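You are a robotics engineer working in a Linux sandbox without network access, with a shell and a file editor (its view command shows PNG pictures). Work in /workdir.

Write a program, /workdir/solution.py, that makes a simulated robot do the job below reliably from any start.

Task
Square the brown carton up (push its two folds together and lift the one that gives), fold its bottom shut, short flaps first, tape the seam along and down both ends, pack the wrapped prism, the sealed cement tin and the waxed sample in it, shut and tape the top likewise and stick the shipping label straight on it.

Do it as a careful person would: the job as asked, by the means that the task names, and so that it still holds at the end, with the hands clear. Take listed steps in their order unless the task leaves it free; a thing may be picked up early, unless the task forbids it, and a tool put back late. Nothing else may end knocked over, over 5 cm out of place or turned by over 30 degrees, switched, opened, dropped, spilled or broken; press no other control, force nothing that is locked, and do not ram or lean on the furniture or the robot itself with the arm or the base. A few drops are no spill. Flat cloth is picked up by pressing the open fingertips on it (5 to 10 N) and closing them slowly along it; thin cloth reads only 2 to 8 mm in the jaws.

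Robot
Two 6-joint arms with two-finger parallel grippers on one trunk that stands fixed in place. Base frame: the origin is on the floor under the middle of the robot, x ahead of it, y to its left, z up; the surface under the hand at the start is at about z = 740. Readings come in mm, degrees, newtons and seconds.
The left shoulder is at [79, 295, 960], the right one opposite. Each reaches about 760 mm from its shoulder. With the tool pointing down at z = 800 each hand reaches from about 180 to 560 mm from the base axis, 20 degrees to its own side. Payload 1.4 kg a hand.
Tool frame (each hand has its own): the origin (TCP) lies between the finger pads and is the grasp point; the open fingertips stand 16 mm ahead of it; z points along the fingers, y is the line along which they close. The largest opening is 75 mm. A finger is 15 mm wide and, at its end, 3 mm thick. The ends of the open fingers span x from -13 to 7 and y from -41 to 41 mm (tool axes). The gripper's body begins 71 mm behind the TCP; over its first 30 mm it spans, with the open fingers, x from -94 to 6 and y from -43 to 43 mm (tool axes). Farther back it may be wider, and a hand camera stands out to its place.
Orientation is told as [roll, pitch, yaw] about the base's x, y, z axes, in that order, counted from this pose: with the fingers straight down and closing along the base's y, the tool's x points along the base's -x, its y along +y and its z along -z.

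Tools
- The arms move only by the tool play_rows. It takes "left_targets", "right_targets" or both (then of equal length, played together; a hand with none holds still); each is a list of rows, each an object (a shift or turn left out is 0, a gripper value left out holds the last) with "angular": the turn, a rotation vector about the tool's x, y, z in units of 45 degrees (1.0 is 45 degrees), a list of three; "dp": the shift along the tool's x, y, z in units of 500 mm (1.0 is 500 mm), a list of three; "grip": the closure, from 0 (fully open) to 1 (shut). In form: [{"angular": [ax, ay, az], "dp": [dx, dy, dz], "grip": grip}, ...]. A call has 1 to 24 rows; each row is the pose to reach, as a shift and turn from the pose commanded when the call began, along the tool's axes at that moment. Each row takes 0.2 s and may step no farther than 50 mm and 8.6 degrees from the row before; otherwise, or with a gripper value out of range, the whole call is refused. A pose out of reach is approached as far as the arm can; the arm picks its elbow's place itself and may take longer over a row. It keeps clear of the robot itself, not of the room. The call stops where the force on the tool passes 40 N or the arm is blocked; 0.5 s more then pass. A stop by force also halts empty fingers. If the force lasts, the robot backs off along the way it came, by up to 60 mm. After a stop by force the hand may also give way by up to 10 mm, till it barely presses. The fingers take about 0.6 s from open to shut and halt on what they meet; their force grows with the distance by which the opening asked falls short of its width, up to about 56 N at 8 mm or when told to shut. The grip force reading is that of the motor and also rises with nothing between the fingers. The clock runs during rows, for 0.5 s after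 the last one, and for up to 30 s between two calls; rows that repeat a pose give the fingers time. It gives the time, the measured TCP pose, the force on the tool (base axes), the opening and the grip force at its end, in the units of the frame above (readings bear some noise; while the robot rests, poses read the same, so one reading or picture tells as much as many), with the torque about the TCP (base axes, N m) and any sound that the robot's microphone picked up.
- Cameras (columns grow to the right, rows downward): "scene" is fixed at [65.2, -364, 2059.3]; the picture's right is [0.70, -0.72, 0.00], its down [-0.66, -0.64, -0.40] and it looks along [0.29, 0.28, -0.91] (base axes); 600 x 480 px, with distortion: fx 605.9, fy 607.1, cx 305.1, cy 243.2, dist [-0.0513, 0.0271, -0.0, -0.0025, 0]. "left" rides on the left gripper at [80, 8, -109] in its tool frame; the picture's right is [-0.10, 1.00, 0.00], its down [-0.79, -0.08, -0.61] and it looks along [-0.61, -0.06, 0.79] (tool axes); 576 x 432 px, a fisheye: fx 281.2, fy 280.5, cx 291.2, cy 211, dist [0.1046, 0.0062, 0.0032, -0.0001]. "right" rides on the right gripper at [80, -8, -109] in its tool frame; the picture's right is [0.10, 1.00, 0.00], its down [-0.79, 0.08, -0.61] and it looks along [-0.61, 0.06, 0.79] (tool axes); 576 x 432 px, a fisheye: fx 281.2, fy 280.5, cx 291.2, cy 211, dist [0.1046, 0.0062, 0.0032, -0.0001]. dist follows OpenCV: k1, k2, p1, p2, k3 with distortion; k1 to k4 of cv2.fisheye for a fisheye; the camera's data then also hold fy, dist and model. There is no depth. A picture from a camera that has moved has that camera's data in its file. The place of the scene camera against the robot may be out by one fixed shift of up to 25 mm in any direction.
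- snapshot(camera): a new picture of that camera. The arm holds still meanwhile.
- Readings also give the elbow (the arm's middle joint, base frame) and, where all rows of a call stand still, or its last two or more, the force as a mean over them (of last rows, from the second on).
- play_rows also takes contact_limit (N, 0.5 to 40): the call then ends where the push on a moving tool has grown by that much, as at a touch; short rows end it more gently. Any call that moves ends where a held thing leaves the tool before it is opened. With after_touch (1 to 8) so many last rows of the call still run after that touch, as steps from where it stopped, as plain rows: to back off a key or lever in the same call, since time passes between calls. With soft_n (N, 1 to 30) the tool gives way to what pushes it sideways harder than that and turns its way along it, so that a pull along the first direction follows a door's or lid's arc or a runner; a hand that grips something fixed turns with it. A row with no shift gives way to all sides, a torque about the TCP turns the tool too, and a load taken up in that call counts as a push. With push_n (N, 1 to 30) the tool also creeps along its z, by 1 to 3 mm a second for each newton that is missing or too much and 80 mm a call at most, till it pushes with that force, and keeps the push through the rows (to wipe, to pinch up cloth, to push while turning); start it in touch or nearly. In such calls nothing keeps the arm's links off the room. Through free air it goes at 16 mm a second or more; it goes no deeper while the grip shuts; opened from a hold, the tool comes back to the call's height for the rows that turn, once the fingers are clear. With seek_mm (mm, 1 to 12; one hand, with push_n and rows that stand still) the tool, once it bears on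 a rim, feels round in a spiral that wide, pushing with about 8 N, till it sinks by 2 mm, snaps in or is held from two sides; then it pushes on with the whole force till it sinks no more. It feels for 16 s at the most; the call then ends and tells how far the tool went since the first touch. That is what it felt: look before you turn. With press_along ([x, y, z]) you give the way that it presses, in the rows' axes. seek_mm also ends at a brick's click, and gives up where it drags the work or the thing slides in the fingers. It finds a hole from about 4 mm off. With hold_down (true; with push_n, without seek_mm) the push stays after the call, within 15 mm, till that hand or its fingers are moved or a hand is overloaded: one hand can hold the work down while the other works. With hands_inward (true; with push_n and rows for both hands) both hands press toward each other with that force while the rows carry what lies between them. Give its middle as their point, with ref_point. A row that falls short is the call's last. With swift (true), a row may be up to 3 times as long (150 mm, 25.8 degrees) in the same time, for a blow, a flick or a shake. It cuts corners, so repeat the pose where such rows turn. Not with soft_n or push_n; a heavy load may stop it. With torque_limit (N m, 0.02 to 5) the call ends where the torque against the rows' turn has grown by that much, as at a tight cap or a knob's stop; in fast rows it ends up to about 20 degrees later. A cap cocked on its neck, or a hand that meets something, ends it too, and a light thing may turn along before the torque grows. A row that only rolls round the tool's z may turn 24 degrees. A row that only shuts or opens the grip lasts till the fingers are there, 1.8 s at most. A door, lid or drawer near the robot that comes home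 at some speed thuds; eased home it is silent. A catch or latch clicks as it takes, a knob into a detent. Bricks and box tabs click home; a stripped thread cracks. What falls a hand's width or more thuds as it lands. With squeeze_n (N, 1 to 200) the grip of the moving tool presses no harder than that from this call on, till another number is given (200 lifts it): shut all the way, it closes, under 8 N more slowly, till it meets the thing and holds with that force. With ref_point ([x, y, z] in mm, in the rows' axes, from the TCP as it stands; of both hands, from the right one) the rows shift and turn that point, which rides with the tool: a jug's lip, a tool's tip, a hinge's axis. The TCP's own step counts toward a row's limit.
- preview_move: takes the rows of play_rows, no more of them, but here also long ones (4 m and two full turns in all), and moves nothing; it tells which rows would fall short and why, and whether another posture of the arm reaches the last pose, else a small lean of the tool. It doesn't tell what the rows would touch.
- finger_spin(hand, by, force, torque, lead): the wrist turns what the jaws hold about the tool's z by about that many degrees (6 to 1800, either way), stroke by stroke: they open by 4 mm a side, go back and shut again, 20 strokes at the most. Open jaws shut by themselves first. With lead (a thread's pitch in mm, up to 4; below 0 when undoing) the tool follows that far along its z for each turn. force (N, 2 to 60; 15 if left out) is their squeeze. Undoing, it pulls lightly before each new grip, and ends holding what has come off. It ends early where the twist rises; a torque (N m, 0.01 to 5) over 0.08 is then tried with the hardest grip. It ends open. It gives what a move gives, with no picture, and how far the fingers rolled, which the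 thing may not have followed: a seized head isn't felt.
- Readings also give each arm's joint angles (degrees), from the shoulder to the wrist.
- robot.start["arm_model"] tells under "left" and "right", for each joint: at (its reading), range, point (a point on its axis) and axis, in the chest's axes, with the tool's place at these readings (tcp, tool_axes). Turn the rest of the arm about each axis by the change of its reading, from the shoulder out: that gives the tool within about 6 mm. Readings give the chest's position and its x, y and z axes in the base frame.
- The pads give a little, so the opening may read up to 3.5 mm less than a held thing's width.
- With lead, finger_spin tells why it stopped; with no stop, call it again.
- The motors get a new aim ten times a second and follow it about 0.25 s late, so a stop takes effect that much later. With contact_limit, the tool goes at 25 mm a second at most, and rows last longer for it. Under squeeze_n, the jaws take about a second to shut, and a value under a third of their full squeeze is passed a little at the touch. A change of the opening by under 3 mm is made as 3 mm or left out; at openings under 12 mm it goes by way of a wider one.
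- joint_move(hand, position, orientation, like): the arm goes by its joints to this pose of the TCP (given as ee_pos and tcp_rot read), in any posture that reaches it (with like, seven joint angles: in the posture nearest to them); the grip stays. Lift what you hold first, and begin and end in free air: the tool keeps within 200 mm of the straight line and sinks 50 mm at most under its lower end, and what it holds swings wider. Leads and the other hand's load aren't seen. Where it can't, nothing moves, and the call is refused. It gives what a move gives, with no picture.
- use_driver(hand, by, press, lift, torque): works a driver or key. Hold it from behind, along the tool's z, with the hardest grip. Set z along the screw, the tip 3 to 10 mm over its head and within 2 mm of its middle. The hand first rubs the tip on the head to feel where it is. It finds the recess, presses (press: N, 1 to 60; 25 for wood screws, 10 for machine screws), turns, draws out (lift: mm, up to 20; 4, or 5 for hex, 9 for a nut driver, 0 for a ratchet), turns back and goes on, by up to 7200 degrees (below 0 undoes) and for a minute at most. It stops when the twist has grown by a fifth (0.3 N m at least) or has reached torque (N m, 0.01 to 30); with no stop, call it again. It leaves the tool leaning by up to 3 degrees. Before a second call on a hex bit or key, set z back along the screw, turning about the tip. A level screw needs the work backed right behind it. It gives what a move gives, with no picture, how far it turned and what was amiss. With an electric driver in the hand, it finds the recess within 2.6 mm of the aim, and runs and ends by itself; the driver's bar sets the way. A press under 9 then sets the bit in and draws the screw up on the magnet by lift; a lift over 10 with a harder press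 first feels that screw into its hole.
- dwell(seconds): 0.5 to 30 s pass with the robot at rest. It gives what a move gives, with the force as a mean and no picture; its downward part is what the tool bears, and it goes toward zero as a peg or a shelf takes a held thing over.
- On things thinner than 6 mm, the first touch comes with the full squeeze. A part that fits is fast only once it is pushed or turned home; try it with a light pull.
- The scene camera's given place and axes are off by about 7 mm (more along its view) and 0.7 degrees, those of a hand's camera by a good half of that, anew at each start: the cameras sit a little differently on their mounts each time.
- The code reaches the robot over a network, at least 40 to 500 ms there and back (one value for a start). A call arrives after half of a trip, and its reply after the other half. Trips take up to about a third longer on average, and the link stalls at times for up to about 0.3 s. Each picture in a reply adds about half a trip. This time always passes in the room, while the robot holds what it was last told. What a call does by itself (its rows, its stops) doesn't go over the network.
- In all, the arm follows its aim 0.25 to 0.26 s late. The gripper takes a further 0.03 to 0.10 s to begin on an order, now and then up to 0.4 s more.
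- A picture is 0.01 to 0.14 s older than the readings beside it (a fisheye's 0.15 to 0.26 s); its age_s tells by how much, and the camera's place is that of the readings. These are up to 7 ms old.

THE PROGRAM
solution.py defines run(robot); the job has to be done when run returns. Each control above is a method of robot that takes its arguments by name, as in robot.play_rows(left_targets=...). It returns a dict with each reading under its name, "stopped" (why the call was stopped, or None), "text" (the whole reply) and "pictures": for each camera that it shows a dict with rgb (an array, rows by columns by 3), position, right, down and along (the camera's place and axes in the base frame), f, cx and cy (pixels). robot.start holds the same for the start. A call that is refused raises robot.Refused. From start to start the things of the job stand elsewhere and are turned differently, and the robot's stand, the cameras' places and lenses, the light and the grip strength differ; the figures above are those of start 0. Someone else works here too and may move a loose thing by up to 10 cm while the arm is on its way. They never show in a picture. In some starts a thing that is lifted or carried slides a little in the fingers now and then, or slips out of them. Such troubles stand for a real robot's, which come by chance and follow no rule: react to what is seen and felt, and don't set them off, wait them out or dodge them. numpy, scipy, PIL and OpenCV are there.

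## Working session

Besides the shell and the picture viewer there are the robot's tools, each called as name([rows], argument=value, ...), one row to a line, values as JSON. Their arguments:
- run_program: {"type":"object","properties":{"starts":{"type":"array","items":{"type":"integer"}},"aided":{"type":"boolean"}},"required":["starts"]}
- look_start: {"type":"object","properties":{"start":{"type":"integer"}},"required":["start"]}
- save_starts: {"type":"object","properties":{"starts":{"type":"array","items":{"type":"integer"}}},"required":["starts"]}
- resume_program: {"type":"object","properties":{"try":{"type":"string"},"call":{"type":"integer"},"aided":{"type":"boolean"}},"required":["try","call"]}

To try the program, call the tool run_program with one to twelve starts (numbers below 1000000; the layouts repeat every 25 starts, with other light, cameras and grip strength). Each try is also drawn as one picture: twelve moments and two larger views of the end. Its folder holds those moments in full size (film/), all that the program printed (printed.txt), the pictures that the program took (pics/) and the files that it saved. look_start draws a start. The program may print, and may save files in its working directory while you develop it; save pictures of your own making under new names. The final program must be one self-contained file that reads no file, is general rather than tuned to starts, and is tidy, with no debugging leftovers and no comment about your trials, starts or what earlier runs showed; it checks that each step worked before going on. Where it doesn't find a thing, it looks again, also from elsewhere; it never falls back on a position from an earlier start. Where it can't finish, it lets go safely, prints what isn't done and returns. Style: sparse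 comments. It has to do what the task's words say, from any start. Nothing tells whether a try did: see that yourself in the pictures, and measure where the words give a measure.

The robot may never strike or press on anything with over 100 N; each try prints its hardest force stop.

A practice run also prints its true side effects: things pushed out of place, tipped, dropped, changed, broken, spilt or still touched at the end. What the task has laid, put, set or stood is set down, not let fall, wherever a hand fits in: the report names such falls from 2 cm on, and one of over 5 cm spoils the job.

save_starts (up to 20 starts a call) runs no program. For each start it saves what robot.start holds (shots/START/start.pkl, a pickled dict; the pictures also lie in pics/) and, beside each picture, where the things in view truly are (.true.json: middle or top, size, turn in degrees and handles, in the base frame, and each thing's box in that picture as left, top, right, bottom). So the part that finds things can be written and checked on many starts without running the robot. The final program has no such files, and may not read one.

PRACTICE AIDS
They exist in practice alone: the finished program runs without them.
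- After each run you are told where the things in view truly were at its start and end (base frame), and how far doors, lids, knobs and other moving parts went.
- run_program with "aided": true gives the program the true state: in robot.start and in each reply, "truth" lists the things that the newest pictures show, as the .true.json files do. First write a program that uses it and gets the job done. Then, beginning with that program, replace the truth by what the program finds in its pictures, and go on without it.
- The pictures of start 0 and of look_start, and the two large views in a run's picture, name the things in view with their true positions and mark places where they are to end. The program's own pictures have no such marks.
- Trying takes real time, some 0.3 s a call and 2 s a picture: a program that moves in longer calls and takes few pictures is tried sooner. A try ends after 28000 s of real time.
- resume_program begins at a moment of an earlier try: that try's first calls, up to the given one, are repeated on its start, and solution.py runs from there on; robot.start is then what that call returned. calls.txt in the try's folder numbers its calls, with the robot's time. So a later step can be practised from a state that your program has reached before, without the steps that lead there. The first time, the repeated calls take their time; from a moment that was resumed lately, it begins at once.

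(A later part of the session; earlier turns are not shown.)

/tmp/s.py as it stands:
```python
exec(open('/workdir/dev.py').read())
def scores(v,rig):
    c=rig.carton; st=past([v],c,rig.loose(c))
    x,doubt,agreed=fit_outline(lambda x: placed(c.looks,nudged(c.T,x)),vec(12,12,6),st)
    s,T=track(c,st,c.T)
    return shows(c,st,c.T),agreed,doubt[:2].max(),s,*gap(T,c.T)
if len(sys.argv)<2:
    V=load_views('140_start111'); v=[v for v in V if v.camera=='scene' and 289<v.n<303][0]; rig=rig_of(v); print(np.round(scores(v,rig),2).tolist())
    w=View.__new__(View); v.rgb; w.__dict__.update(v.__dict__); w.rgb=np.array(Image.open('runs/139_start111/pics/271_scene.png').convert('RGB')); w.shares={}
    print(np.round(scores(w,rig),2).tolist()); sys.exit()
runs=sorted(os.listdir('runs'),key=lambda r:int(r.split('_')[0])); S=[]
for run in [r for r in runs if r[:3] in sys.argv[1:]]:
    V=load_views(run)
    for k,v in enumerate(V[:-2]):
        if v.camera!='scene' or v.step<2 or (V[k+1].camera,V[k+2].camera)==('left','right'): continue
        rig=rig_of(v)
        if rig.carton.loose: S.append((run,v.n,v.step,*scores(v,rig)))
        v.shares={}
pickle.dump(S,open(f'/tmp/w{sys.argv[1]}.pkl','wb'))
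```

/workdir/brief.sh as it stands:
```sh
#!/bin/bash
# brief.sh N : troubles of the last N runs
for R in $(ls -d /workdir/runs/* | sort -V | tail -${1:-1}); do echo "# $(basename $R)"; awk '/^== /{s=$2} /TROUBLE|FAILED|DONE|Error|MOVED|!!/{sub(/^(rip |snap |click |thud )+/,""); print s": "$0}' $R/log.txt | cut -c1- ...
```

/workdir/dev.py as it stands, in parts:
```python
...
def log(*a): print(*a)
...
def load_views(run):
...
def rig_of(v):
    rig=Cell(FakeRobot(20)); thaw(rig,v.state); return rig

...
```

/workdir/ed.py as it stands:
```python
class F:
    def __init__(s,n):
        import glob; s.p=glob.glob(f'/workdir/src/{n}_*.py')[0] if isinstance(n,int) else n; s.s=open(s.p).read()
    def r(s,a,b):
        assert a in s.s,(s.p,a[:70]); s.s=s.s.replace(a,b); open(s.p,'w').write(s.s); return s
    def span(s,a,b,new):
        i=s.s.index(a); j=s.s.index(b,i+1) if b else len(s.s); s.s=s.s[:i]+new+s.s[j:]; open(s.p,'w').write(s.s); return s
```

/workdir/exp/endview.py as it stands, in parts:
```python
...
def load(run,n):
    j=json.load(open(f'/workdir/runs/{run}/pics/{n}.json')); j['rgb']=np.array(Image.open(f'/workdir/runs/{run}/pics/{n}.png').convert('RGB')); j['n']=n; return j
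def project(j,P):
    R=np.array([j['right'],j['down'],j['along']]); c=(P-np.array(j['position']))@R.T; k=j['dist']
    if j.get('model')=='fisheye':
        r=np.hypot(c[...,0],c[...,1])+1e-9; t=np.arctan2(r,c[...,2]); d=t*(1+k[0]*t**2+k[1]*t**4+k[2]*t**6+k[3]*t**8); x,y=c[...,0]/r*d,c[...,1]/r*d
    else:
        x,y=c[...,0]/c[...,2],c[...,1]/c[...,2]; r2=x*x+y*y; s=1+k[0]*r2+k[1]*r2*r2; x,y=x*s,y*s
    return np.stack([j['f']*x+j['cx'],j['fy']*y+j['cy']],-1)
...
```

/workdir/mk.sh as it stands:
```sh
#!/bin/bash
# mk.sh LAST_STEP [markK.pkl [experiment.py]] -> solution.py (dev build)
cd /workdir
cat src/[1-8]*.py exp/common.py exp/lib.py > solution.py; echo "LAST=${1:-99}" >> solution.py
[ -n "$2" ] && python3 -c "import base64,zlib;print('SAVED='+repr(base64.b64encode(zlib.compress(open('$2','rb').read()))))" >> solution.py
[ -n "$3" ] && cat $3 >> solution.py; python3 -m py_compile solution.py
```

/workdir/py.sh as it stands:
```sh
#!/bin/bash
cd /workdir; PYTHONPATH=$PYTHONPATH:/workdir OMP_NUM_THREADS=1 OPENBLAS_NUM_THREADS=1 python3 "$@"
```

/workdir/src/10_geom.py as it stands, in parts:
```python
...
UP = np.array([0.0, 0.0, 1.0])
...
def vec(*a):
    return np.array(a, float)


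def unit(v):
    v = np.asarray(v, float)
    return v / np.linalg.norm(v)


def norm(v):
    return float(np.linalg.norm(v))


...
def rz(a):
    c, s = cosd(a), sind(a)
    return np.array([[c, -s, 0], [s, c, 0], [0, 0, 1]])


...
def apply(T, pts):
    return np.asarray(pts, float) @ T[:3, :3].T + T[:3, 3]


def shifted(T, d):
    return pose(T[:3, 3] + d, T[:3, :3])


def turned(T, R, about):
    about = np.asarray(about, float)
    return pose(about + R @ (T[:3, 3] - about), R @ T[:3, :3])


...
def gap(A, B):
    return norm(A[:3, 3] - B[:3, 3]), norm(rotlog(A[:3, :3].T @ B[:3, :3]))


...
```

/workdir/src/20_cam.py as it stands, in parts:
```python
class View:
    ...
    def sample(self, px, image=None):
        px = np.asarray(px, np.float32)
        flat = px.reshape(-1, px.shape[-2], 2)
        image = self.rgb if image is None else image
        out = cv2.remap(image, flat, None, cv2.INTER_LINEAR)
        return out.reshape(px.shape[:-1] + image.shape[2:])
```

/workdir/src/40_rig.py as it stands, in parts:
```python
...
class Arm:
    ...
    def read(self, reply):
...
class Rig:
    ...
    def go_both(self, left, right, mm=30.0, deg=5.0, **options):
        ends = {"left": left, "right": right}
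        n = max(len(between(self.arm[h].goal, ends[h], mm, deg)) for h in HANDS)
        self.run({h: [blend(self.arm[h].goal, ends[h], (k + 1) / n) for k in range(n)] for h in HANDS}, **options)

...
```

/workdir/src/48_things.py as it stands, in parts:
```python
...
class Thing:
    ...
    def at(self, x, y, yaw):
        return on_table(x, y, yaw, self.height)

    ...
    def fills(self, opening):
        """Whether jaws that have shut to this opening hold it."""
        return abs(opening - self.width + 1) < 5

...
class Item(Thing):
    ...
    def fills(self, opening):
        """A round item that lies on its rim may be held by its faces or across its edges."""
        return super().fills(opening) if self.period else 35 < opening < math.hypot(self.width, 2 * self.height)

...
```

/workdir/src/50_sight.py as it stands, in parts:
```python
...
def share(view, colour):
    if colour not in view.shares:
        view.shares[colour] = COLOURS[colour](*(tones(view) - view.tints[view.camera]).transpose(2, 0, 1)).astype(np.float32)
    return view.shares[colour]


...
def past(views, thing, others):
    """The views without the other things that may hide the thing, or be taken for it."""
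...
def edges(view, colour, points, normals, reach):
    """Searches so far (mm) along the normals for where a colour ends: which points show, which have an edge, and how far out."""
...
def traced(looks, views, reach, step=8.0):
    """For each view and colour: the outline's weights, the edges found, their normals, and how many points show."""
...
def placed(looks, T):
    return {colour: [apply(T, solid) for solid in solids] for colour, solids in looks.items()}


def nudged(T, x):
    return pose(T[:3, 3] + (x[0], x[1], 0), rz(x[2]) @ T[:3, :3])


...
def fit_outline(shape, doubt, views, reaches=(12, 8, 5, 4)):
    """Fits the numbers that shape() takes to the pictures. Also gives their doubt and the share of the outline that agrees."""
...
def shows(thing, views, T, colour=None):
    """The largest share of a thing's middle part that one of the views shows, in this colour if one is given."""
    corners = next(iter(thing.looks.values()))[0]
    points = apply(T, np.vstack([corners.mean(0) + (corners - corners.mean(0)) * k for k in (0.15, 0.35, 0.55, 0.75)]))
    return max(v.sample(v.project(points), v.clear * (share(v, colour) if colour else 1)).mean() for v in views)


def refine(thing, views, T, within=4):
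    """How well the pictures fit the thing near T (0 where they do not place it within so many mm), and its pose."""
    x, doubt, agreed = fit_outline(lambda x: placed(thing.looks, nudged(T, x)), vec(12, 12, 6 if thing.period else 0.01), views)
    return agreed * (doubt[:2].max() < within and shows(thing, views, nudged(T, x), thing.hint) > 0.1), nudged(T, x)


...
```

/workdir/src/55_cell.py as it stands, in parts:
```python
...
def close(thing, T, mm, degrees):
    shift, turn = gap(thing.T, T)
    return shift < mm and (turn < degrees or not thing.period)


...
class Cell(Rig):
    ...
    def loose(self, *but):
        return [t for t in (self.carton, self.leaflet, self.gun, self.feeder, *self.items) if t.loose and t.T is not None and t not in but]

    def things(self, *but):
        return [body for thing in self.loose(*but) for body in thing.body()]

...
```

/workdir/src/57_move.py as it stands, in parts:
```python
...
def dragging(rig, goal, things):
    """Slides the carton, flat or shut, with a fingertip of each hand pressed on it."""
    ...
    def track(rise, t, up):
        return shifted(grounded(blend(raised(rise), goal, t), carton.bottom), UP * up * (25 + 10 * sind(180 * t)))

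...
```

```bash
cd /workdir && cat > /tmp/e.py <<'EOF'
from ed import F
F(50).r('''    """The largest share of a thing's middle part that one of the views shows, in this colour if one is given."""
    corners = next(iter(thing.looks.values()))[0]
    points = apply(T, np.vstack([corners.mean(0) + (corners - corners.mean(0)) * k for k in (0.15, 0.35, 0.55, 0.75)]))
    return max(v.sample(v.project(points), v.clear * (share(v, colour) if colour else 1)).mean() for v in views)
''','''    """The largest share of one of a thing's main parts that one of the views shows, in this colour if one is given."""
    parts = [apply(T, np.vstack([corners.mean(0) + (corners - corners.mean(0)) * k for k in (0.15, 0.35, 0.55, 0.75)]))
             for corners in next(iter(thing.looks.values()))[:thing.main_parts]]
    return max(v.sample(v.project(points), v.clear * (share(v, colour) if colour else 1)).mean() for v in views for points in parts)
''')
F(48).r("    T, loose, height, period, middle = None, True, 0, 360, vec(0, 0, 0)","    T, loose, height, period, middle, main_parts = None, True, 0, 360, vec(0, 0, 0), 1").r('name, hint, weight, middle = "carton", "card", 1.5, vec(75, 0, 0)','name, hint, weight, middle, main_parts = "carton", "card", 1.5, vec(75, 0, 0), 4').r('name, hint, period, tapings = "carton", "card", 180, 0','name, hint, period, main_parts, tapings = "carton", "card", 180, 8, 0')
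EOF
PYTHONPATH=. python3 /tmp/e.py; cat > exp/watchstat.py <<'EOF'
exec(open('/workdir/dev.py').read())
import re
def scores(vs,rig):
    c=rig.carton; st=past([v for v in vs if unit(v.T[:3,3]-apply(c.T,c.middle))[2]>.6],c,rig.loose(c))
    x,doubt,agreed=fit_outline(lambda x: placed(c.looks,nudged(c.T,x)),vec(12,12,6),st)
    s,T=track(c,st,c.T)
    return shows(c,st,c.T),agreed,sum(f[-1] for f in traced(placed(c.looks,c.T),st,4)),s,float(close(c,T,12,7)),*gap(T,c.T)
runs=sorted(os.listdir('runs'),key=lambda r:int(r.split('_')[0])); S=[]; rng=np.random.default_rng(0)
for run in [r for r in runs if r[:3] in sys.argv[1:]]:
    V=load_views(run); traces={int(n) for n in re.findall(r'(?m)^[^=].* #(\d+)',open(f'runs/{run}/log.txt').read())}
    for k,v in enumerate(V[:-2]):
        if v.camera!='scene' or v.step<2 or (V[k+1].camera,V[k+2].camera)==('left','right') or v.n in traces: continue
        rig=rig_of(v); vs=[v]+[V[k+1]]*(V[k+1].n==v.n+1 and V[k+1].camera!='scene')
        if rig.carton.loose:
            a=scores(vs,rig); c=rig.carton; d=rng.uniform(30,100)
            c.T=shifted(turned(c.T,rz(rng.uniform(-35,35)),apply(c.T,c.middle)),rz(rng.uniform(0,360))@(d,0,0))
            S.append((run,v.n,v.step,len(vs),a,scores(vs,rig),d))
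        for w in vs: w.shares={}
pickle.dump(S,open(f'/tmp/w{sys.argv[1]}.pkl','wb'))
EOF
./py.sh /tmp/s.py; (./py.sh exp/watchstat.py 127 128 134 & ./py.sh exp/watchstat.py 136 138 140 126; wait); cat > /tmp/q.py <<'EOF'
import pickle,numpy as np,collections
S=pickle.load(open('/tmp/w127.pkl','rb'))+pickle.load(open('/tmp/w136.pkl','rb'))
A=np.array([s[4] for s in S]); B=np.array([s[5] for s in S])
print(len(S),'agreed',np.percentile(A[:,1],[0,1,2,5,10,50]).round(2),'hidden',(A[:,0]<.35).sum(),'points',np.percentile(A[:,2],[0,5,50]))
for s in sorted(S,key=lambda s:s[4][3]*s[4][4])[:14]: print(*s[:4],np.round(s[4],2).tolist())
hit=(B[:,0]>.35)&(B[:,3]>.55)&(B[:,4]==0); print('moved: found',hit.mean().round(3),'hidden',(B[:,0]<=.35).sum())
print('missed: score*close',np.sort((B[:,3]*B[:,4])[~hit]).round(2).tolist()[-25:],(~hit).sum())
EOF
python3 /tmp/q.py
```

```text
[1.0, 0.94, 0.93, 0.94, 4.1, 0.15]
[1.0, 0.14, 2.43, 0.46, 37.97, 35.64]Traceback (most recent call last):
  File "/workdir/exp/watchstat.py", line 15, in <module>
    a=scores(vs,rig); c=rig.carton; d=rng.uniform(30,100)
  File "/workdir/exp/watchstat.py", line 7, in scores
    return shows(c,st,c.T),agreed,sum(f[-1] for f in traced(placed(c.looks,c.T),st,4)),s,float(close(c,T,12,7)),*gap(T,c.T)
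           ~~~~~^^^^^^^^^^
  File "/workdir/src/50_sight.py", line 202, in shows
    return max(v.sample(v.project(points), v.clear * (share(v, colour) if colour else 1)).mean() for v in views for points in parts)
ValueError: max() iterable argument is empty
Traceback (most recent call last):
  File "/tmp/q.py", line 3, in <module>
    A=np.array([s[4] for s in S]); B=np.array([s[5] for s in S])
ValueError: setting an array element with a sequence. The requested array has an inhomogeneous shape after 1 dimensions. The detected shape was (1713,) + inhomogeneous part.
```

```bash
cd /workdir && sed -i 's/for v in vs if unit/for v in vs if not v.fisheye or unit/' exp/watchstat.py && python3 - <<'EOF'
import json,glob,numpy as np
print(sorted((round((lambda d:d[2]/np.linalg.norm(d))(np.array(json.load(open(f))['position'])-(470,-100,800)),2).item(),f.split('/')[1]) for f in glob.glob('shots/*/pics/000_scene.json'))[:6])
EOF
(./py.sh exp/watchstat.py 127 128 134 & ./py.sh exp/watchstat.py 136 138 140 126; wait); python3 /tmp/q.py
```

```text
[(0.66, '4'), (0.73, '15'), (0.79, '13'), (0.86, '7'), (0.92, '24'), (0.93, '0')]
1005 agreed [0.25 0.62 0.67 0.73 0.78 0.91] hidden 7 points [  0.  47. 111.]
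127_start56 106 3 1 [0.91, 0.61, 18.0, 0.0, 1.0, 1.62, 0.5]
128_start46 142 3 1 [0.17, 0.64, 6.0, 0.0, 1.0, 1.64, 0.99]
134_start54 412 7 2 [0.0, 0.25, 0.0, 0.0, 1.0, 0.0, 0.0]
126_start30 147 3 1 [0.25, 0.64, 33.0, 0.0, 1.0, 6.82, 2.51]
136_start108 473 8 1 [0.26, 0.68, 14.0, 0.0, 1.0, 5.4, 1.55]
138_start118 681 13 1 [0.28, 0.64, 20.0, 0.26, 0.0, 83.06, 28.68]
134_start81 343 8 1 [0.85, 0.32, 21.0, 0.32, 1.0, 1.65, 0.32]
128_start37 258 5 2 [1.0, 0.45, 142.0, 0.45, 1.0, 1.68, 0.12]
136_start105 371 7 1 [0.58, 0.53, 41.0, 0.53, 1.0, 1.91, 0.03]
128_start45 480 12 2 [1.0, 0.56, 145.0, 0.56, 1.0, 2.35, 1.4]
136_start106 313 7 1 [0.55, 0.59, 39.0, 0.59, 1.0, 3.09, 1.08]
127_start36 247 4 2 [1.0, 0.59, 109.0, 0.59, 1.0, 1.33, 0.71]
138_start115 166 4 2 [0.95, 0.6, 61.0, 0.6, 1.0, 2.95, 1.78]
126_start30 376 7 1 [0.97, 0.61, 46.0, 0.61, 1.0, 0.64, 0.25]
moved: found 0.984 hidden 7
missed: score*close [0.0, 0.0, 0.0, 0.0, 0.0, 0.0, 0.0, 0.0, 0.0, 0.0, 0.0, 0.0, 0.0, 0.0, 0.0, 0.0] 16
```

```bash
cd /workdir && cat > /tmp/e.py <<'EOF'
from ed import F
F(55).r('''            steep = past([view for view in views if unit(view.T[:3, 3] - apply(thing.T, thing.middle))[2] > 0.6], thing, self.loose(thing))
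''','''            middle = apply(thing.T, thing.middle)
            steep = past([view for view in views if not view.fisheye or unit(view.T[:3, 3] - middle)[2] > 0.6], thing, self.loose(thing))
''').r('''                if score > 0.55 and not close(''','''                sure = score > 0.55 or (thing is self.carton and score > max(0.3, 2 * refine(thing, steep, thing.T, 99)[0]))
                if sure and not close(''')
F(48).r('''        """A round item that lies on its rim may be held by its faces or across its edges."""
        return super().fills(opening) if self.period else 35 < opening < math.hypot(self.width, 2 * self.height)
''','''        """Leaning jaws take the prism by its edges; a round item that lies on its rim may be held by its faces or aslant."""
        return 35 < opening < (self.width + 8 if self.period else math.hypot(self.width, 2 * self.height))
''')
EOF
PYTHONPATH=. python3 /tmp/e.py; grep -h "MOVED.*carton" runs/1[0-4]*/log.txt | head -5; grep -n "    def travel" -A27 src/40_rig.py | cut -d- -f2-; grep -n "^def pinch(" -A5 src/57_move.py | cut -d- -f2-; grep -n "def halfway" -B14 -A30 src/*.py | cut -d- -f3-; sed -n 250,264p runs/139_start111/calls.txt | tr '\n' ';'
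```

```text
    MOVED 194 carton 0.84 (465 -96 -65) err 2 0 0 0
376:    def travel(self, hand, target, things, margin=20.0, opening=None, speed=1.0, rest=1):
        arm = self.arm[hand]
        end = target if np.ndim(target) == 1 else arm.solve(target)[0]
        widest = max(arm.opening, opening or 0)
        way = self.plan(hand, end, things, margin, widest) or self.plan(hand, end, things, margin / 3, widest)
        require(way, f"no free way for the {hand} hand")
        path = []
        for a, b in zip(way, way[1:]):
            d, turn = np.sum([gap(fk(hand, a + (b - a) * t), fk(hand, a + (b - a) * (t + 0.25))) for t in (0, 0.25, 0.5, 0.75)], 0)
            n = max(1, math.ceil(max(d / 40, turn / 7, np.abs(b - a).max() / 8) / speed))
            path += [a + (b - a) * (k + 1) / n for k in range(n)] + [b]
        self.run({hand: path[:-1]}, {hand: opening}, rest=rest)
        if not arm.sure or arm.miss > 15:
            log("   desync", hand, arm.sure, round(arm.miss))  # dev
            arm.sure = False
            self.resync(hand)
            self.run({hand: list(np.linspace(arm.q, end, 4))}, rest=rest)


def reach_of(dq):
    """Roughly how far (mm) a change of the joints moves the hand."""
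    return norm(dq * vec(9, 9, 7, 4.5, 3.3, 2.2))
283:def pinch(B, side, along, slant, flip, angle=0.0, back=0.0, radius=63):
    """Pose of a hand that pinches an upper flap so far along its edge; at a slant of 90 it comes from that end."""
    F, edge = flap_frame(B, 1, SIDES[side], min(angle, 76)), flap_frame(B, 1, SIDES[side], angle)
    R = edge[:3, :3] @ axes((0, -sind(slant), -cosd(slant)), y=(flip, 0, 0))
    return place(apply(F, (0, along, radius)), R, (-3, 0, back))

            best, start = found, start + step
    return best


def position(rig, cost, usuals, mover, enough):
    """Brings the carton to where the next step costs little. mover(rig, goal, things) gives a cost and the move."""
    carton, fixed, spread = rig.carton, rig.things(rig.carton, *rig.items), (18, 28, 8)

    def ground(T):
        return footing(rig, carton, T, rig.items)

    def moving(T):
        return mover(rig, T, fixed)[0] / 2

src/57_move.py:68:    def halfway(goal):
        way = find_place(carton.at, [(*goal[:2, 3], heading(goal))], spread, ground, moving, 400)
        if carton.T[2, 2] < 0.9 and way[0] > 60:
            facing = wrap(170 - atan2d(carton.T[1, 2], carton.T[0, 2]))
            way = cheapest([way, find_place(lambda *x: nudged(carton.T, x), [(*(LYING_PLACE - carton.T[:2, 3]), facing)], spread, ground,
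                                            lambda T: total_of(lambda: moving(T), lambda: min(30, standing_up(rig, carton, T, goal, fixed)[0])), 400)])
        require(way[0] < math.inf, "the carton is out of reach")
        return way[1]

    for patience in (6, 15, 25, 35, 45, 55, 65, 999):
        standing = carton.T[2, 2] > 0.9
        here = ground(carton.T) + cost(rig, carton.T, fixed) if standing else math.inf
        log("position", cost.__name__, where(carton.T), "here", round(min(here, 999)))  # dev
        if here < enough + patience:
            return
        there, goal = find_place(carton.at, usuals, spread, ground, lambda T: total_of(lambda: cost(rig, T, fixed), lambda: min(moving(T), 25)))
        log("   goal", goal is not None and where(goal), round(min(there, 999)))  # dev
        if goal is None or here < ground(goal) + cost(rig, goal, fixed) + patience:
            break
        enough = ground(goal) + cost(rig, goal, fixed)
        if moving(goal) > 25:
            goal = halfway(goal)
            log("   via", where(goal))  # dev
        make_room(rig, [blend(carton.T, goal, t) for t in np.linspace(0, 1, 6)])
        move = mover(rig, goal, rig.things(carton))[1]
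        require(move, "the carton cannot be moved")
        rig.guesses = [goal]
        move()
        carton.T, rig.guesses = goal, [carton.T]
        rig.review()
    require(here < math.inf, "no place for the carton is in reach")
250 575.3 s play_rows;251 576.6 s play_rows;252 578.0 s play_rows;253 579.4 s play_rows;254 592.0 s dwell;255 594.5 s play_rows;256 595.7 s play_rows;257 599.6 s play_rows;258 603.6 s play_rows;259 603.8 s snapshot;260 603.9 s snapshot;261 604.0 s snapshot;262 613.1 s play_rows;263 613.2 s snapshot;264 613.3 s snapshot;
```

```bash
cd /workdir && cat > /tmp/e.py <<'EOF'
from ed import F
F(65).r('''    rig.go_both(*above, mm=15)
''','''    rig.go_both(*[shifted(T, UP * 50 * (1 + T[2, 2])) for T in above], mm=12)
''')
EOF
PYTHONPATH=. python3 /tmp/e.py; grep -n "^def find_place" -A22 src/57_move.py | cut -d- -f2-; grep -n "^def dragging" -A32 src/57_move.py | cut -d- -f2-; sed -n 38,41p src/55_cell.py; grep -n "^def choose_pair" -A22 src/45_choice.py | cut -d- -f2-
```

```text
30:def find_place(at, usuals, spread, ground, cost, most=120):
    """The best place near the usual ones (x, y, heading), and its cost. `ground` is quick to reckon, `cost` is slow."""
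    def total(steps):
        T = at(*(steps * spread))
        fee = ((steps - centres) ** 2).sum(1).min() / 2 + ground(T)
        return (fee + cost(T), T) if fee < best[0] else NO_PLAN

    centres, best, tried, since = np.divide(usuals, spread), NO_PLAN, [vec(999, 999, 999)], 0
    heap = sorted((np.dot(steps, steps) / 2, False, tuple(centre + steps)) for centre in centres for steps in itertools.product(range(-7, 8), repeat=3))
    while heap and heap[0][0] < best[0] and len(tried) < most and since < 6 + best[0]:
        fee, grounded_yet, steps = heapq.heappop(heap)
        if np.abs(np.subtract(tried, steps)).sum(1).min() < 1.5:
            continue
        if not grounded_yet:
            heapq.heappush(heap, (fee + ground(at(*np.multiply(steps, spread))), True, steps))
            continue
        tried.append(vec(*steps))
        found = total(tried[-1])
        if found[0] < best[0]:
            best, start = found, tried[-1]
        since += best is not NO_PLAN
    for step in [size * way for size in (0.7, -0.7, 0.35, -0.35) for way in np.eye(3)] if best is not NO_PLAN else []:
        found = total(start + step)
237:def dragging(rig, goal, things):
    """Slides the carton, flat or shut, with a fingertip of each hand pressed on it."""
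    carton, start, dice = rig.carton, rig.carton.T, rig.dice()
    flat = isinstance(carton, Blank)
    press, spin = 13.0 if flat else 9.5 + carton.weight / 2, wrap(heading(goal) - heading(start))
    patches = ({"left": ((-60, 0, 6), (0, -105, 7)), "right": ((200, 0, 13), (120, -105, 13))} if flat
               else {h: ((SIDE[h] * 92, 0, LID), (SIDE[h] * 75, -60, LID)) for h in HANDS})

    def hold(spot, R, t, z=0.0):
        return tip_on(apply(blend(start, goal, t), spot) + UP * z, rz(spin * t) @ R, -UP)

    def options(h):
        best, worst = np.array(patches[h])
        for _ in range(200):
            spot, R = best + (worst - best) * dice.random(3), leaning(dice, -UP, 42)
            way = functools.partial(hold, spot, R)
            yield norm(spot - best) / 15 + 8 * (1 + R[2, 2]), itertools.starmap(way, ((0, 30), (0, 0), (0.5, 0), (1, 0), (1, 30))), way

    def play(steps, rest=1):
        """Steps are (time along the way, height, share of the press, share of the pull). Gives how far the fingertips lag."""
        def pull(h, t):
            return unit((ways[h](t + 0.01) - ways[h](t))[:3, 3]) * 0.3 * (press + carton.weight / 2) + extra[h]

        rig.run({h: [ways[h](t, z) for t, z, _, _ in steps] for h in HANDS}, rest=rest,
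                push={h: [pull(h, t) * ahead - UP * press * down for t, _, down, ahead in steps] for h in HANDS})
        return {h: (apply(arm.goal, TIP) - apply(arm.now, TIP) + FLEX * pull(h, steps[-1][0]) * steps[-1][3]) * (1, 1, 0) for h, arm in rig.arm.items()}

    def move():
        for h in HANDS:
            rig.travel(h, ways[h](0, 30), rig.things(), opening=0)
        rig.watch(*HANDS)
        n = 2 + int(max(gap(ways[h](0), ways[h](1))[0] for h in HANDS) / 10)
        landed = play([(0, z, 0, 0) for z in (20, 12, 6, 2, 0)] + [(0, 0, 0.5, 0), (0, 0, 1, 0)], 2)
    def dice(self):
        """Random numbers that repeat, so that a plan found once is found again, until something goes wrong."""
        return np.random.default_rng(self.setbacks)

49:def choose_pair(rig, options, things, openings=(0, 0)):
    """The best options for both hands at once: they have to keep clear of each other, too."""
    found, best = [], NO_PLAN
    for h, opening in zip(HANDS, openings):
        found.append([(cost, value, [rig.arm[h].bulk(q, opening) for q in joints])
                      for cost, value, joints in rank(rig, h, options(h), things, opening, 8)])
        if not found[-1]:
            return best
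    for a in found[0]:
        for b in found[1]:
            if a[0] + b[0] < best[0]:
                tight = min(room(one.balls, [other]) for one, other in zip(a[2], b[2]))
                cost = a[0] + b[0] + max(0, 25 - tight) ** 2 / 20
                if tight > 0 and cost < best[0]:
                    best = (cost, {"left": a[1], "right": b[1]})
    return best


def tip_on(point, R, toward, opening=0.0):
    """Pose whose fingertips' middle lies over `point`, their foremost corner in the plane there."""
    lead = np.abs(toward @ R[:, :2]) @ (8, opening / 2 + 3)
    return place(point - toward * lead, R, TIP)
```

```bash
cd /workdir && cat > /tmp/s.py <<'EOF'
exec(open('/workdir/dev.py').read())
for run in ('140_start111','136_start105','136_start108'):
    v=[v for v in load_views(run) if v.step==2][0]; rig=rig_of(v); out=[]; t=time.time()
    for k in range(10):
        rig.setbacks=k; out.append(round(min(999,dragging(rig,rig.carton.at(466,-54,-95),rig.things(rig.carton,*rig.items))[0])))
    print(run,out,round(time.time()-t,1))
EOF
./py.sh /tmp/s.py; cat > /tmp/e.py <<'EOF'
from ed import F
F(57).r('''        for _ in range(200):
            spot, R = best''','''        for _ in range(700 if flat else 200):
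            spot, R = best''')
EOF
PYTHONPATH=. python3 /tmp/e.py; ./py.sh /tmp/s.py
```

```text
140_start111 [13, 11, 999, 999, 29, 999, 32, 25, 31, 18] 1.1
136_start105 [10, 9, 41, 13, 14, 13, 15, 13, 9, 9] 1.3
136_start108 [10, 9, 17, 22, 9, 13, 13, 10, 12, 9] 1.4
140_start111 [12, 11, 19, 12, 26, 26, 20, 24, 18, 13] 4.0
136_start105 [9, 9, 10, 9, 9, 6, 8, 12, 9, 8] 3.8
136_start108 [9, 9, 9, 8, 9, 9, 9, 9, 9, 8] 4.0
```

```bash
cd /workdir && ./mk.sh 99
```

```text
(no output)
```

run_program(starts=[136,116,120,121,122], aided=true)

```text
start 136: the program ran to its end; ended at 1484 s after 731 calls; force stops 0; side effects: none; picture: runs/141_start136/film.png
truly, at the start (base frame, mm): wrapped prism middle [563.0, 95.0, 760.0], turned 86.0 degrees; brown carton inside top [517.0, -262.0, 818.0], turned -115.0 degrees; sealed cement tin middle [538.0, -50.0, 760.0], turned 150.0 degrees; waxed sample middle [637.0, -95.0, 760.0], turned 3.0 degrees; shipping label middle [718.0, -1.0, 815.0], turned -102.0 degrees; brown carton front bottom flap middle [477.0, -243.0, 742.0], turned to 0.0 degrees (shut 90.0, open 0.0); brown carton left bottom flap middle [496.0, -213.0, 748.0], turned to 0.0 degrees (shut 90.0, open 0.0); brown carton back bottom flap middle [414.0, -379.0, 751.0], turned to 0.0 degrees (shut 90.0, open 0.0); brown carton right bottom flap middle [402.0, -413.0, 744.0], turned to -0.0 degrees (shut 90.0, open 0.0); brown carton left wall middle [572.0, -249.0, 748.0], turned to 2.0 degrees (shut 90.0, open 0.0); brown carton back wall middle [494.0, -417.0, 751.0], turned to 178.0 degrees (shut 90.0, open 0.0); brown carton left top flap middle [649.0, -285.0, 748.0], turned to 0.0 degrees (shut 90.0, open 0.0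); brown carton front top flap middle [638.0, -319.0, 742.0], turned to 0.0 degrees (shut 90.0, open 0.0)
truly, at the end (base frame, mm): brown carton middle [464.0, -281.0, 792.0], turned 124.0 degrees; shipping label middle [548.0, -225.0, 845.0], turned -147.0 degrees; red tape gun middle [496.0, -661.0, 769.0], turned 5.0 degrees; brown carton left wall middle [590.0, -330.0, 792.0], turned to 89.4 degrees (shut 90.0, open 0.0); brown carton left top flap middle [569.0, -299.0, 839.0], turned to 90.0 degrees (shut 90.0, open 0.0); brown carton front top flap middle [496.0, -260.0, 843.0], turned to 90.2 degrees (shut 90.0, open 0.0)
truly, parts that move: brown carton front bottom flap turns from 90 (shut) to 0 (open) degrees: 0 at the start, -0.3 to 90.3 on the way, 90 at the end; brown carton left bottom flap turns from 90 (shut) to 0 (open) degrees: 0 at the start, 0 to 136.4 on the way, 89.7 at the end; brown carton back bottom flap turns from 90 (shut) to 0 (open) degrees: 0 at the start, -2.3 to 90.3 on the way, 90 at the end; brown carton right bottom flap turns from 90 (shut) to 0 (open) degrees: -0 at the start, -0 to 131.6 on the way, 89.7 at the end; brown carton left wall turns from 90 (shut) to 0 (open) degrees: 2 at the start, 2 to 135 on the way, 89.4 at the end; brown carton back wall turns from 90 (shut) to 0 (open) degrees: 178 at the start, 45 to 178 on the way, 90.6 at the end; brown carton left top flap turns from 90 (shut) to 0 (open) degrees: 0 at the start, 0 to 125.5 on the way, 90 at the end; brown carton front top flap turns from 90 (shut) to 0 (open) degrees: 0 at the start, -1.6 to 90.3 on the way, 90.2 at the end
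setback: the right hand has slipped off the fold
setback: the sealed cement tin is not where it was

start 116: the program ran to its end; ended at 1251 s after 586 calls; force stops 0; side effects: none; picture: runs/141_start116/film.png
truly, at the start (base frame, mm): brown carton middle [510.0, 47.0, 742.0], turned -66.0 degrees; wrapped prism middle [291.0, 268.0, 760.0], turned -63.0 degrees; brown carton inside top [469.0, 28.0, 818.0], turned -66.0 degrees; sealed cement tin middle [433.0, 257.0, 760.0], turned 73.0 degrees; waxed sample middle [429.0, 397.0, 760.0], turned -48.0 degrees; shipping label middle [530.0, 303.0, 815.0], turned -76.0 degrees; brown carton left bottom flap middle [418.0, 43.0, 748.0], turned to 0.0 degrees (shut 90.0, open 0.0); brown carton front bottom flap middle [429.0, 10.0, 742.0], turned to 0.0 degrees (shut 90.0, open 0.0); brown carton left wall middle [495.0, 79.0, 748.0], turned to 2.0 degrees (shut 90.0, open 0.0); brown carton back bottom flap middle [491.0, -127.0, 751.0], turned to 0.0 degrees (shut 90.0, open 0.0); label feeder middle [555.0, 310.0, 777.0], turned -76.0 degrees; brown carton back wall middle [572.0, -90.0, 751.0], turned to 178.0 degrees (shut 90.0, open 0.0); brown carton left top flap middle [572.0, 114.0, 748.0], turned to 0.0 degrees (shut 90.0, open 0.0); brown carton front top flap middle [590.0, 83.0, 742.0], turned to 0.0 degrees (shut 90.0, open 0.0); brown carton back top flap middle [652.0, -53.0, 751.0], turned to 0.0 degrees (shut 90.0, open 0.0)
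truly, at the end (base frame, mm): brown carton middle [392.0, -114.0, 792.0], turned 111.0 degrees; shipping label middle [441.0, -95.0, 845.0], turned -158.0 degrees; red tape gun middle [604.0, -337.0, 769.0], turned 35.0 degrees; brown carton left wall middle [503.0, -191.0, 792.0], turned to 89.7 degrees (shut 90.0, open 0.0); brown carton left top flap middle [489.0, -155.0, 839.0], turned to 90.0 degrees (shut 90.0, open 0.0); brown carton front top flap middle [428.0, -100.0, 843.0], turned to 90.3 degrees (shut 90.0, open 0.0); brown carton back top flap middle [500.0, -72.0, 843.0], turned to 90.2 degrees (shut 90.0, open 0.0); brown carton front bottom flap middle [428.0, -100.0, 742.0], turned to 90.0 degrees (shut 90.0, open 0.0); brown carton back wall middle [536.0, -59.0, 792.0], turned to 90.3 degrees (shut 90.0, open 0.0); label feeder middle [555.0, 309.0, 777.0], turned -76.0 degrees; brown carton right top flap middle [438.0, -17.0, 839.0], turned to 90.0 degrees (shut 90.0, open 0.0); brown carton right wall middle [425.0, 18.0, 792.0], turned to 89.7 degrees (shut 90.0, open 0.0)
truly, parts that move: brown carton left bottom flap turns from 90 (shut) to 0 (open) degrees: 0 at the start, 0 to 136.5 on the way, 89.7 at the end; brown carton front bottom flap turns from 90 (shut) to 0 (open) degrees: 0 at the start, -0.3 to 90.3 on the way, 90 at the end; brown carton left wall turns from 90 (shut) to 0 (open) degrees: 2 at the start, 2 to 135 on the way, 89.7 at the end; brown carton back bottom flap turns from 90 (shut) to 0 (open) degrees: 0 at the start, -1.5 to 90.3 on the way, 90 at the end; brown carton back wall turns from 90 (shut) to 0 (open) degrees: 178 at the start, 45 to 178 on the way, 90.3 at the end; brown carton left top flap turns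 from 90 (shut) to 0 (open) degrees: 0 at the start, 0 to 124 on the way, 90 at the end; brown carton front top flap turns from 90 (shut) to 0 (open) degrees: 0 at the start, -1.6 to 90.3 on the way, 90.3 at the end; brown carton back top flap turns from 90 (shut) to 0 (open) degrees: 0 at the start, -0.6 to 90.3 on the way, 90.2 at the end

start 120: the program ran to its end; ended at 1214 s after 627 calls; force stops 0; side effects: none; picture: runs/141_start120/film.png
truly, at the start (base frame, mm): brown carton middle [463.0, -23.0, 742.0], turned -74.0 degrees; wrapped prism middle [385.0, 274.0, 760.0], turned -79.0 degrees; brown carton inside top [420.0, -35.0, 818.0], turned -74.0 degrees; sealed cement tin middle [476.0, 202.0, 760.0], turned -155.0 degrees; waxed sample middle [526.0, 292.0, 760.0], turned -165.0 degrees; shipping label middle [624.0, 200.0, 815.0], turned -95.0 degrees; brown carton left bottom flap middle [371.0, -13.0, 748.0], turned to 0.0 degrees (shut 90.0, open 0.0); brown carton front bottom flap middle [377.0, -48.0, 742.0], turned to 0.0 degrees (shut 90.0, open 0.0); brown carton left wall middle [453.0, 11.0, 748.0], turned to 2.0 degrees (shut 90.0, open 0.0); brown carton back bottom flap middle [419.0, -192.0, 751.0], turned to 0.0 degrees (shut 90.0, open 0.0); brown carton back wall middle [505.0, -167.0, 751.0], turned to 178.0 degrees (shut 90.0, open 0.0); brown carton left top flap middle [534.0, 35.0, 748.0], turned to 0.0 degrees (shut 90.0, open 0.0); brown carton front top flap middle [548.0, 2.0, 742.0], turned to 0.0 degrees (shut 90.0, open 0.0); label feeder middle [650.0, 198.0, 777.0], turned -95.0 degrees; brown carton back top flap middle [590.0, -142.0, 751.0], turned to 0.0 degrees (shut 90.0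, open 0.0)
truly, at the end (base frame, mm): brown carton middle [448.0, -195.0, 792.0], turned 98.0 degrees; shipping label middle [551.0, -180.0, 845.0], turned -171.0 degrees; red tape gun middle [705.0, -427.0, 769.0], turned 6.0 degrees; brown carton left wall middle [540.0, -294.0, 792.0], turned to 88.9 degrees (shut 90.0, open 0.0); brown carton left top flap middle [534.0, -256.0, 839.0], turned to 89.9 degrees (shut 90.0, open 0.0); brown carton left bottom flap middle [534.0, -256.0, 745.0], turned to 89.7 degrees (shut 90.0, open 0.0); brown carton back top flap middle [562.0, -176.0, 843.0], turned to 90.3 degrees (shut 90.0, open 0.0); brown carton back wall middle [599.0, -171.0, 792.0], turned to 91.1 degrees (shut 90.0, open 0.0); brown carton front top flap middle [486.0, -190.0, 843.0], turned to 90.2 degrees (shut 90.0, open 0.0); brown carton back bottom flap middle [562.0, -176.0, 742.0], turned to 90.0 degrees (shut 90.0, open 0.0); brown carton front bottom flap middle [486.0, -190.0, 742.0], turned to 90.0 degrees (shut 90.0, open 0.0); brown carton right top flap middle [514.0, -110.0, 839.0], turned to 89.9 degrees (shut 90.0, open 0.0); brown carton right wall middle [507.0, -72.0, 792.0], turned to 88.9 degrees (shut 90.0, open 0.0)
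truly, parts that move: brown carton left bottom flap turns from 90 (shut) to 0 (open) degrees: 0 at the start, 0 to 139.3 on the way, 89.7 at the end; brown carton front bottom flap turns from 90 (shut) to 0 (open) degrees: 0 at the start, -0.7 to 90.3 on the way, 90 at the end; brown carton left wall turns from 90 (shut) to 0 (open) degrees: 2 at the start, 2 to 135 on the way, 88.9 at the end; brown carton back bottom flap turns from 90 (shut) to 0 (open) degrees: 0 at the start, -2.3 to 90.3 on the way, 90 at the end; brown carton back wall turns from 90 (shut) to 0 (open) degrees: 178 at the start, 45 to 178 on the way, 91.1 at the end; brown carton left top flap turns from 90 (shut) to 0 (open) degrees: 0 at the start, -0.6 to 124.1 on the way, 89.9 at the end; brown carton front top flap turns from 90 (shut) to 0 (open) degrees: 0 at the start, -1.5 to 90.3 on the way, 90.2 at the end; brown carton back top flap turns from 90 (shut) to 0 (open) degrees: 0 at the start, -1 to 90.3 on the way, 90.3 at the end
setback: the right hand has slipped off the fold
setback: stopped in row 7 (right hand): the held thing left the tool; the commanded pose is now the measured one

start 121: the program ran to its end; ended at 1361 s after 662 calls; force stops 0; side effects: none; picture: runs/141_start121/film.png
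truly, at the start (base frame, mm): brown carton middle [467.0, -141.0, 742.0], turned -103.0 degrees; wrapped prism middle [320.0, 113.0, 760.0], turned 85.0 degrees; brown carton inside top [424.0, -132.0, 818.0], turned -103.0 degrees; sealed cement tin middle [401.0, 42.0, 760.0], turned -87.0 degrees; waxed sample middle [513.0, 201.0, 760.0], turned 108.0 degrees; shipping label middle [539.0, 83.0, 815.0], turned -87.0 degrees; brown carton front bottom flap middle [380.0, -122.0, 742.0], turned to 0.0 degrees (shut 90.0, open 0.0); brown carton left bottom flap middle [392.0, -88.0, 748.0], turned to 0.0 degrees (shut 90.0, open 0.0); brown carton back bottom flap middle [347.0, -268.0, 751.0], turned to 0.0 degrees (shut 90.0, open 0.0); brown carton left wall middle [475.0, -107.0, 748.0], turned to 2.0 degrees (shut 90.0, open 0.0); brown carton back wall middle [434.0, -288.0, 751.0], turned to 178.0 degrees (shut 90.0, open 0.0); label feeder middle [565.0, 84.0, 777.0], turned -87.0 degrees; brown carton left top flap middle [558.0, -126.0, 748.0], turned to 0.0 degrees (shut 90.0, open 0.0); brown carton front top flap middle [554.0, -161.0, 742.0], turned to 0.0 degrees (shut 90.0, open 0.0); brown carton back top flap middle [521.0, -307.0, 751.0], turned to 0.0 degrees (shut 90.0, open 0.0)
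truly, at the end (base frame, mm): brown carton middle [470.0, -322.0, 792.0], turned 126.0 degrees; shipping label middle [515.0, -281.0, 845.0], turned -143.0 degrees; red tape gun middle [479.0, -534.0, 769.0], turned 13.0 degrees; brown carton left wall middle [598.0, -367.0, 792.0], turned to 89.6 degrees (shut 90.0, open 0.0); brown carton front top flap middle [501.0, -300.0, 843.0], turned to 90.3 degrees (shut 90.0, open 0.0); brown carton left top flap middle [576.0, -336.0, 839.0], turned to 89.9 degrees (shut 90.0, open 0.0); brown carton back top flap middle [563.0, -254.0, 843.0], turned to 90.2 degrees (shut 90.0, open 0.0); brown carton right top flap middle [489.0, -217.0, 839.0], turned to 89.9 degrees (shut 90.0, open 0.0); brown carton back wall middle [594.0, -231.0, 792.0], turned to 90.4 degrees (shut 90.0, open 0.0); brown carton right wall middle [466.0, -186.0, 792.0], turned to 89.6 degrees (shut 90.0, open 0.0)
truly, parts that move: brown carton front bottom flap turns from 90 (shut) to 0 (open) degrees: 0 at the start, -1.8 to 90.3 on the way, 90 at the end; brown carton left bottom flap turns from 90 (shut) to 0 (open) degrees: 0 at the start, -0.6 to 137.8 on the way, 89.7 at the end; brown carton back bottom flap turns from 90 (shut) to 0 (open) degrees: 0 at the start, -2.6 to 90.3 on the way, 90 at the end; brown carton left wall turns from 90 (shut) to 0 (open) degrees: 2 at the start, 2 to 135 on the way, 89.6 at the end; brown carton back wall turns from 90 (shut) to 0 (open) degrees: 178 at the start, 45 to 178 on the way, 90.4 at the end; brown carton left top flap turns from 90 (shut) to 0 (open) degrees: 0 at the start, -1.6 to 125.9 on the way, 89.9 at the end; brown carton front top flap turns from 90 (shut) to 0 (open) degrees: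 0 at the start, -1.9 to 90.3 on the way, 90.3 at the end; brown carton back top flap turns from 90 (shut) to 0 (open) degrees: 0 at the start, -0.1 to 90.3 on the way, 90.2 at the end
setback: the wrapped prism is not where it was

start 122: the program ran to its end; ended at 1304 s after 650 calls; force stops 1, the hardest at 40 N; side effects: none; picture: runs/141_start122/film.png
truly, at the start (base frame, mm): brown carton middle [466.0, -32.0, 742.0], turned -47.0 degrees; wrapped prism middle [371.0, 231.0, 760.0], turned 96.0 degrees; brown carton inside top [433.0, -63.0, 818.0], turned -47.0 degrees; sealed cement tin middle [479.0, 165.0, 760.0], turned -169.0 degrees; waxed sample middle [452.0, 280.0, 760.0], turned 23.0 degrees; shipping label middle [584.0, 293.0, 815.0], turned -68.0 degrees; brown carton left bottom flap middle [380.0, -64.0, 748.0], turned to 0.0 degrees (shut 90.0, open 0.0); brown carton front bottom flap middle [401.0, -93.0, 742.0], turned to 0.0 degrees (shut 90.0, open 0.0); brown carton left wall middle [442.0, -7.0, 748.0], turned to 2.0 degrees (shut 90.0, open 0.0); brown carton left top flap middle [505.0, 51.0, 748.0], turned to 0.0 degrees (shut 90.0, open 0.0); brown carton front top flap middle [531.0, 28.0, 742.0], turned to 0.0 degrees (shut 90.0, open 0.0); brown carton back bottom flap middle [503.0, -203.0, 751.0], turned to 0.0 degrees (shut 90.0, open 0.0); brown carton back wall middle [568.0, -142.0, 751.0], turned to 178.0 degrees (shut 90.0, open 0.0); brown carton back top flap middle [633.0, -82.0, 751.0], turned to 0.0 degrees (shut 90.0, open 0.0)
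truly, at the end (base frame, mm): brown carton middle [469.0, -195.0, 792.0], turned 108.0 degrees; shipping label middle [565.0, -158.0, 845.0], turned -160.0 degrees; red tape gun middle [602.0, -366.0, 769.0], turned 29.0 degrees; brown carton left wall middle [577.0, -276.0, 792.0], turned to 89.6 degrees (shut 90.0, open 0.0); brown carton left top flap middle [565.0, -240.0, 839.0], turned to 89.9 degrees (shut 90.0, open 0.0); brown carton front top flap middle [505.0, -183.0, 843.0], turned to 90.2 degrees (shut 90.0, open 0.0); brown carton back top flap middle [578.0, -158.0, 843.0], turned to 90.2 degrees (shut 90.0, open 0.0); brown carton back wall middle [615.0, -146.0, 792.0], turned to 90.4 degrees (shut 90.0, open 0.0); brown carton right top flap middle [519.0, -100.0, 839.0], turned to 89.9 degrees (shut 90.0, open 0.0); brown carton right wall middle [507.0, -64.0, 792.0], turned to 89.6 degrees (shut 90.0, open 0.0); label feeder middle [608.0, 303.0, 777.0], turned -68.0 degrees
truly, parts that move: brown carton left bottom flap turns from 90 (shut) to 0 (open) degrees: 0 at the start, -0.3 to 137.7 on the way, 89.7 at the end; brown carton front bottom flap turns from 90 (shut) to 0 (open) degrees: 0 at the start, -0.4 to 90.3 on the way, 90 at the end; brown carton left wall turns from 90 (shut) to 0 (open) degrees: 2 at the start, 2 to 135 on the way, 89.6 at the end; brown carton left top flap turns from 90 (shut) to 0 (open) degrees: 0 at the start, -0.4 to 129 on the way, 89.9 at the end; brown carton front top flap turns from 90 (shut) to 0 (open) degrees: 0 at the start, -1.6 to 90.3 on the way, 90.2 at the end; brown carton back bottom flap turns from 90 (shut) to 0 (open) degrees: 0 at the start, -3.7 to 90.3 on the way, 90 at the end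; brown carton back wall turns from 90 (shut) to 0 (open) degrees: 178 at the start, 45 to 178 on the way, 90.4 at the end; brown carton back top flap turns from 90 (shut) to 0 (open) degrees: 0 at the start, -0.8 to 90.3 on the way, 90.2 at the end
setback: stopped in row 2 (right hand): the force on the tool passed its limit at 40 N (the readings are from after the stop); the commanded pose is now the measured one
setback: the waxed sample is not where it was
```

```bash
cd /workdir && W=130 ./brief.sh 5 | grep -v '!! .*left the tool'
```

```text
# 141_start116
14: DONE #586 t1251
# 141_start120
2: TROUBLE 79 the right hand has slipped off the fold ['square', 'push_folds']
12: TROUBLE 501 stopped in row 7 (right hand): the held thing left the tool; the commanded pose is now the measured one ['tape', '
14: DONE #627 t1214
# 141_start121
2: TROUBLE 77 the wrapped prism is not where it was ['square', 'make_room', 'shift_item', 'take', 'sight']
14: DONE #662 t1360
# 141_start122
2: !! 82 ['stopped in row 2 (right hand): the force on the tool passed its limit at 40 N (the readings are from after the stop); t
2: TROUBLE 82 stopped in row 2 (right hand): the force on the tool passed its limit at 40 N (the readings are from after the stop)
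9: TROUBLE 409 the waxed sample is not where it was ['<lambda>', 'pack', 'take', 'sight']
14: DONE #650 t1303
# 141_start136
2: TROUBLE 143 the right hand has slipped off the fold ['square', 'push_folds']
8: TROUBLE 450 the sealed cement tin is not where it was ['<lambda>', 'pack', 'lay_ready', 'shift_item', 'take', 'sight']
14: DONE #731 t1483
```

```bash
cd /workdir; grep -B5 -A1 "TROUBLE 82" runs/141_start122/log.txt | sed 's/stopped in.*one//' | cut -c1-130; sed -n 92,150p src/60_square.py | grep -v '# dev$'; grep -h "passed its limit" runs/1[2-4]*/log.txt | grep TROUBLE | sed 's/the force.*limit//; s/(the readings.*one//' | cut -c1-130
```

```text
    own 59 sealed cement tin 0.89 (480 167 -90) err -1 -2 0 0
   took sealed cement tin 52.9
   clamp 3 3 -1 F -16 -3 4 | -9 -1 3 F 16 3 1 |
   clamp 2 2 -2 F -19 -2 17 | -29 -2 42 F 24 0 6 |
!! 82 ['stopped in row 2 (right hand): the force on the tool passed its limit at 40 N (the readings are from after the stop); the 
TROUBLE 82  ['square', 'push_folds', 'clamp_flat']
shift wrapped prism left (371 233 -83) to (343 334 -83) 1
        swing(corners, [push(a, force) for a, force in zip(corners, np.linspace(5, 0, len(corners)))])
        raise Trouble(complaint)

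    start = shifted(rising(C, corner * 0.9, opening), across * 16) if corner else prod(C, "right", 271, opening / 2 + 3, 30, opening)
    rig.travel("left", stop_at(C, -121, 25), rig.things(), opening=0)
    rig.travel("right", shifted(start, UP * 30), rig.things(), opening=opening)
    rig.watch(*HANDS)
    rig.trim(*HANDS)
    rig.go_both(stop_at(C, -121), start, mm=5)
    if corner:
        rig.go("left", stop_at(C), mm=4)
        rig.run({"left": [stop_at(C)]}, push={"left": across * 6 - UP * 15})
        swing([corner] * 4, [push(corner, force) for force in (0, 2, 4, 6)])
    else:
        corner = clamp_flat(rig, C, opening)
    for corners in filter(len, (np.arange(max(corner, low), high, 3) for low, high in ((0, 48), (48, 68), (68, 90)))):
        swing(corners, [push(a) for a in corners])
        if apart() - diagonal(corners[-1]) > 20:
            give_up(corners[-1], "the carton has not opened")
    require(right.miss < 35, "the fold has got away from the right hand")
    swing((91, 93, 95), [push(90, 5) - UP * force for force in (3, 7, 10)], 1)
    rig.carton.open_to(90)
    if (right.now - right.goal)[2, 3] < -12:
        give_up(90, "the right hand has slipped off the fold")
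    rig.run({"left": [stop_at(C)] * 2}, push={"left": [across * 2 - UP * 10, UP * 0]})
    rig.go("left", stop_at(C, -150, 60), mm=25)
    rig.park("left")
    corners = np.arange(99, 142, 3)
    swing(corners, [-across * np.interp(a, (100, 125), (2.5, 0)) - UP * np.interp(a, (100, 120, 140), (11, 8, 7)) for a in corners], 2)
    rig.call("dwell", seconds=8)
    corners = np.arange(136, 87, -4)
    swing(corners, [-UP * np.interp(a, (100, 140), (0, 4)) for a in corners], 2)
    rig.go("right", shifted(rising(C, 85), across * 40 + UP * 40))


def tipping(rig, B, things):
    """Holds the carton, shut side up, between two fingertips and lays it on its far end."""
    goal, dice = grounded(B @ pose((15, 0, 0), ry(90)), top=LID), rig.dice()

    @functools.lru_cache(maxsize=None)
    def track(t):
        return shifted(grounded(blend(B, goal, t), top=LID), UP * 10 * sind(180 * t))

    def hold(h, leans, roll, t):
        inward = SIDE[h] * B[:3, 1]
        lean = (leans[0] + t * (leans[1] - leans[0])) @ (np.cross(UP, inward), UP)
        R = rotvec(lean) @ rotvec(B[:3, 1] * (roll + 95 * t)) @ axes(inward, x=UP)
        return tip_on(apply(track(t), (-25, -SIDE[h] * HALF[1], 15)), R, inward)

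    def options(h):
        bodies = {t: [carton_body(track(t), top=LID)] for t in np.linspace(0, 1, 5)}
        for _ in range(400):
            ahead = np.clip(dice.uniform(-10, 33) + dice.normal(0, 5, 2), -10, 33)
            way = functools.partial(hold, h, [vec(dice.uniform(4, 13), -SIDE[h] * a) for a in ahead], dice.uniform(0, 360))
            yield np.abs(ahead).max() / 6, zip(map(way, bodies), bodies.values()), way

    def at(h, t, lift, off):
TROUBLE 101 stopped in row 13 (right hand):  at 109 N  ['square', 'push_folds', 'swing']
TROUBLE 218 stopped in row 14 (right hand):  at 40 N  ['square', 'push_folds', 'clamp_flat']
TROUBLE 82 stopped in row 2 (right hand):  at 40 N  ['square', 'push_folds', 'clamp_flat']
```

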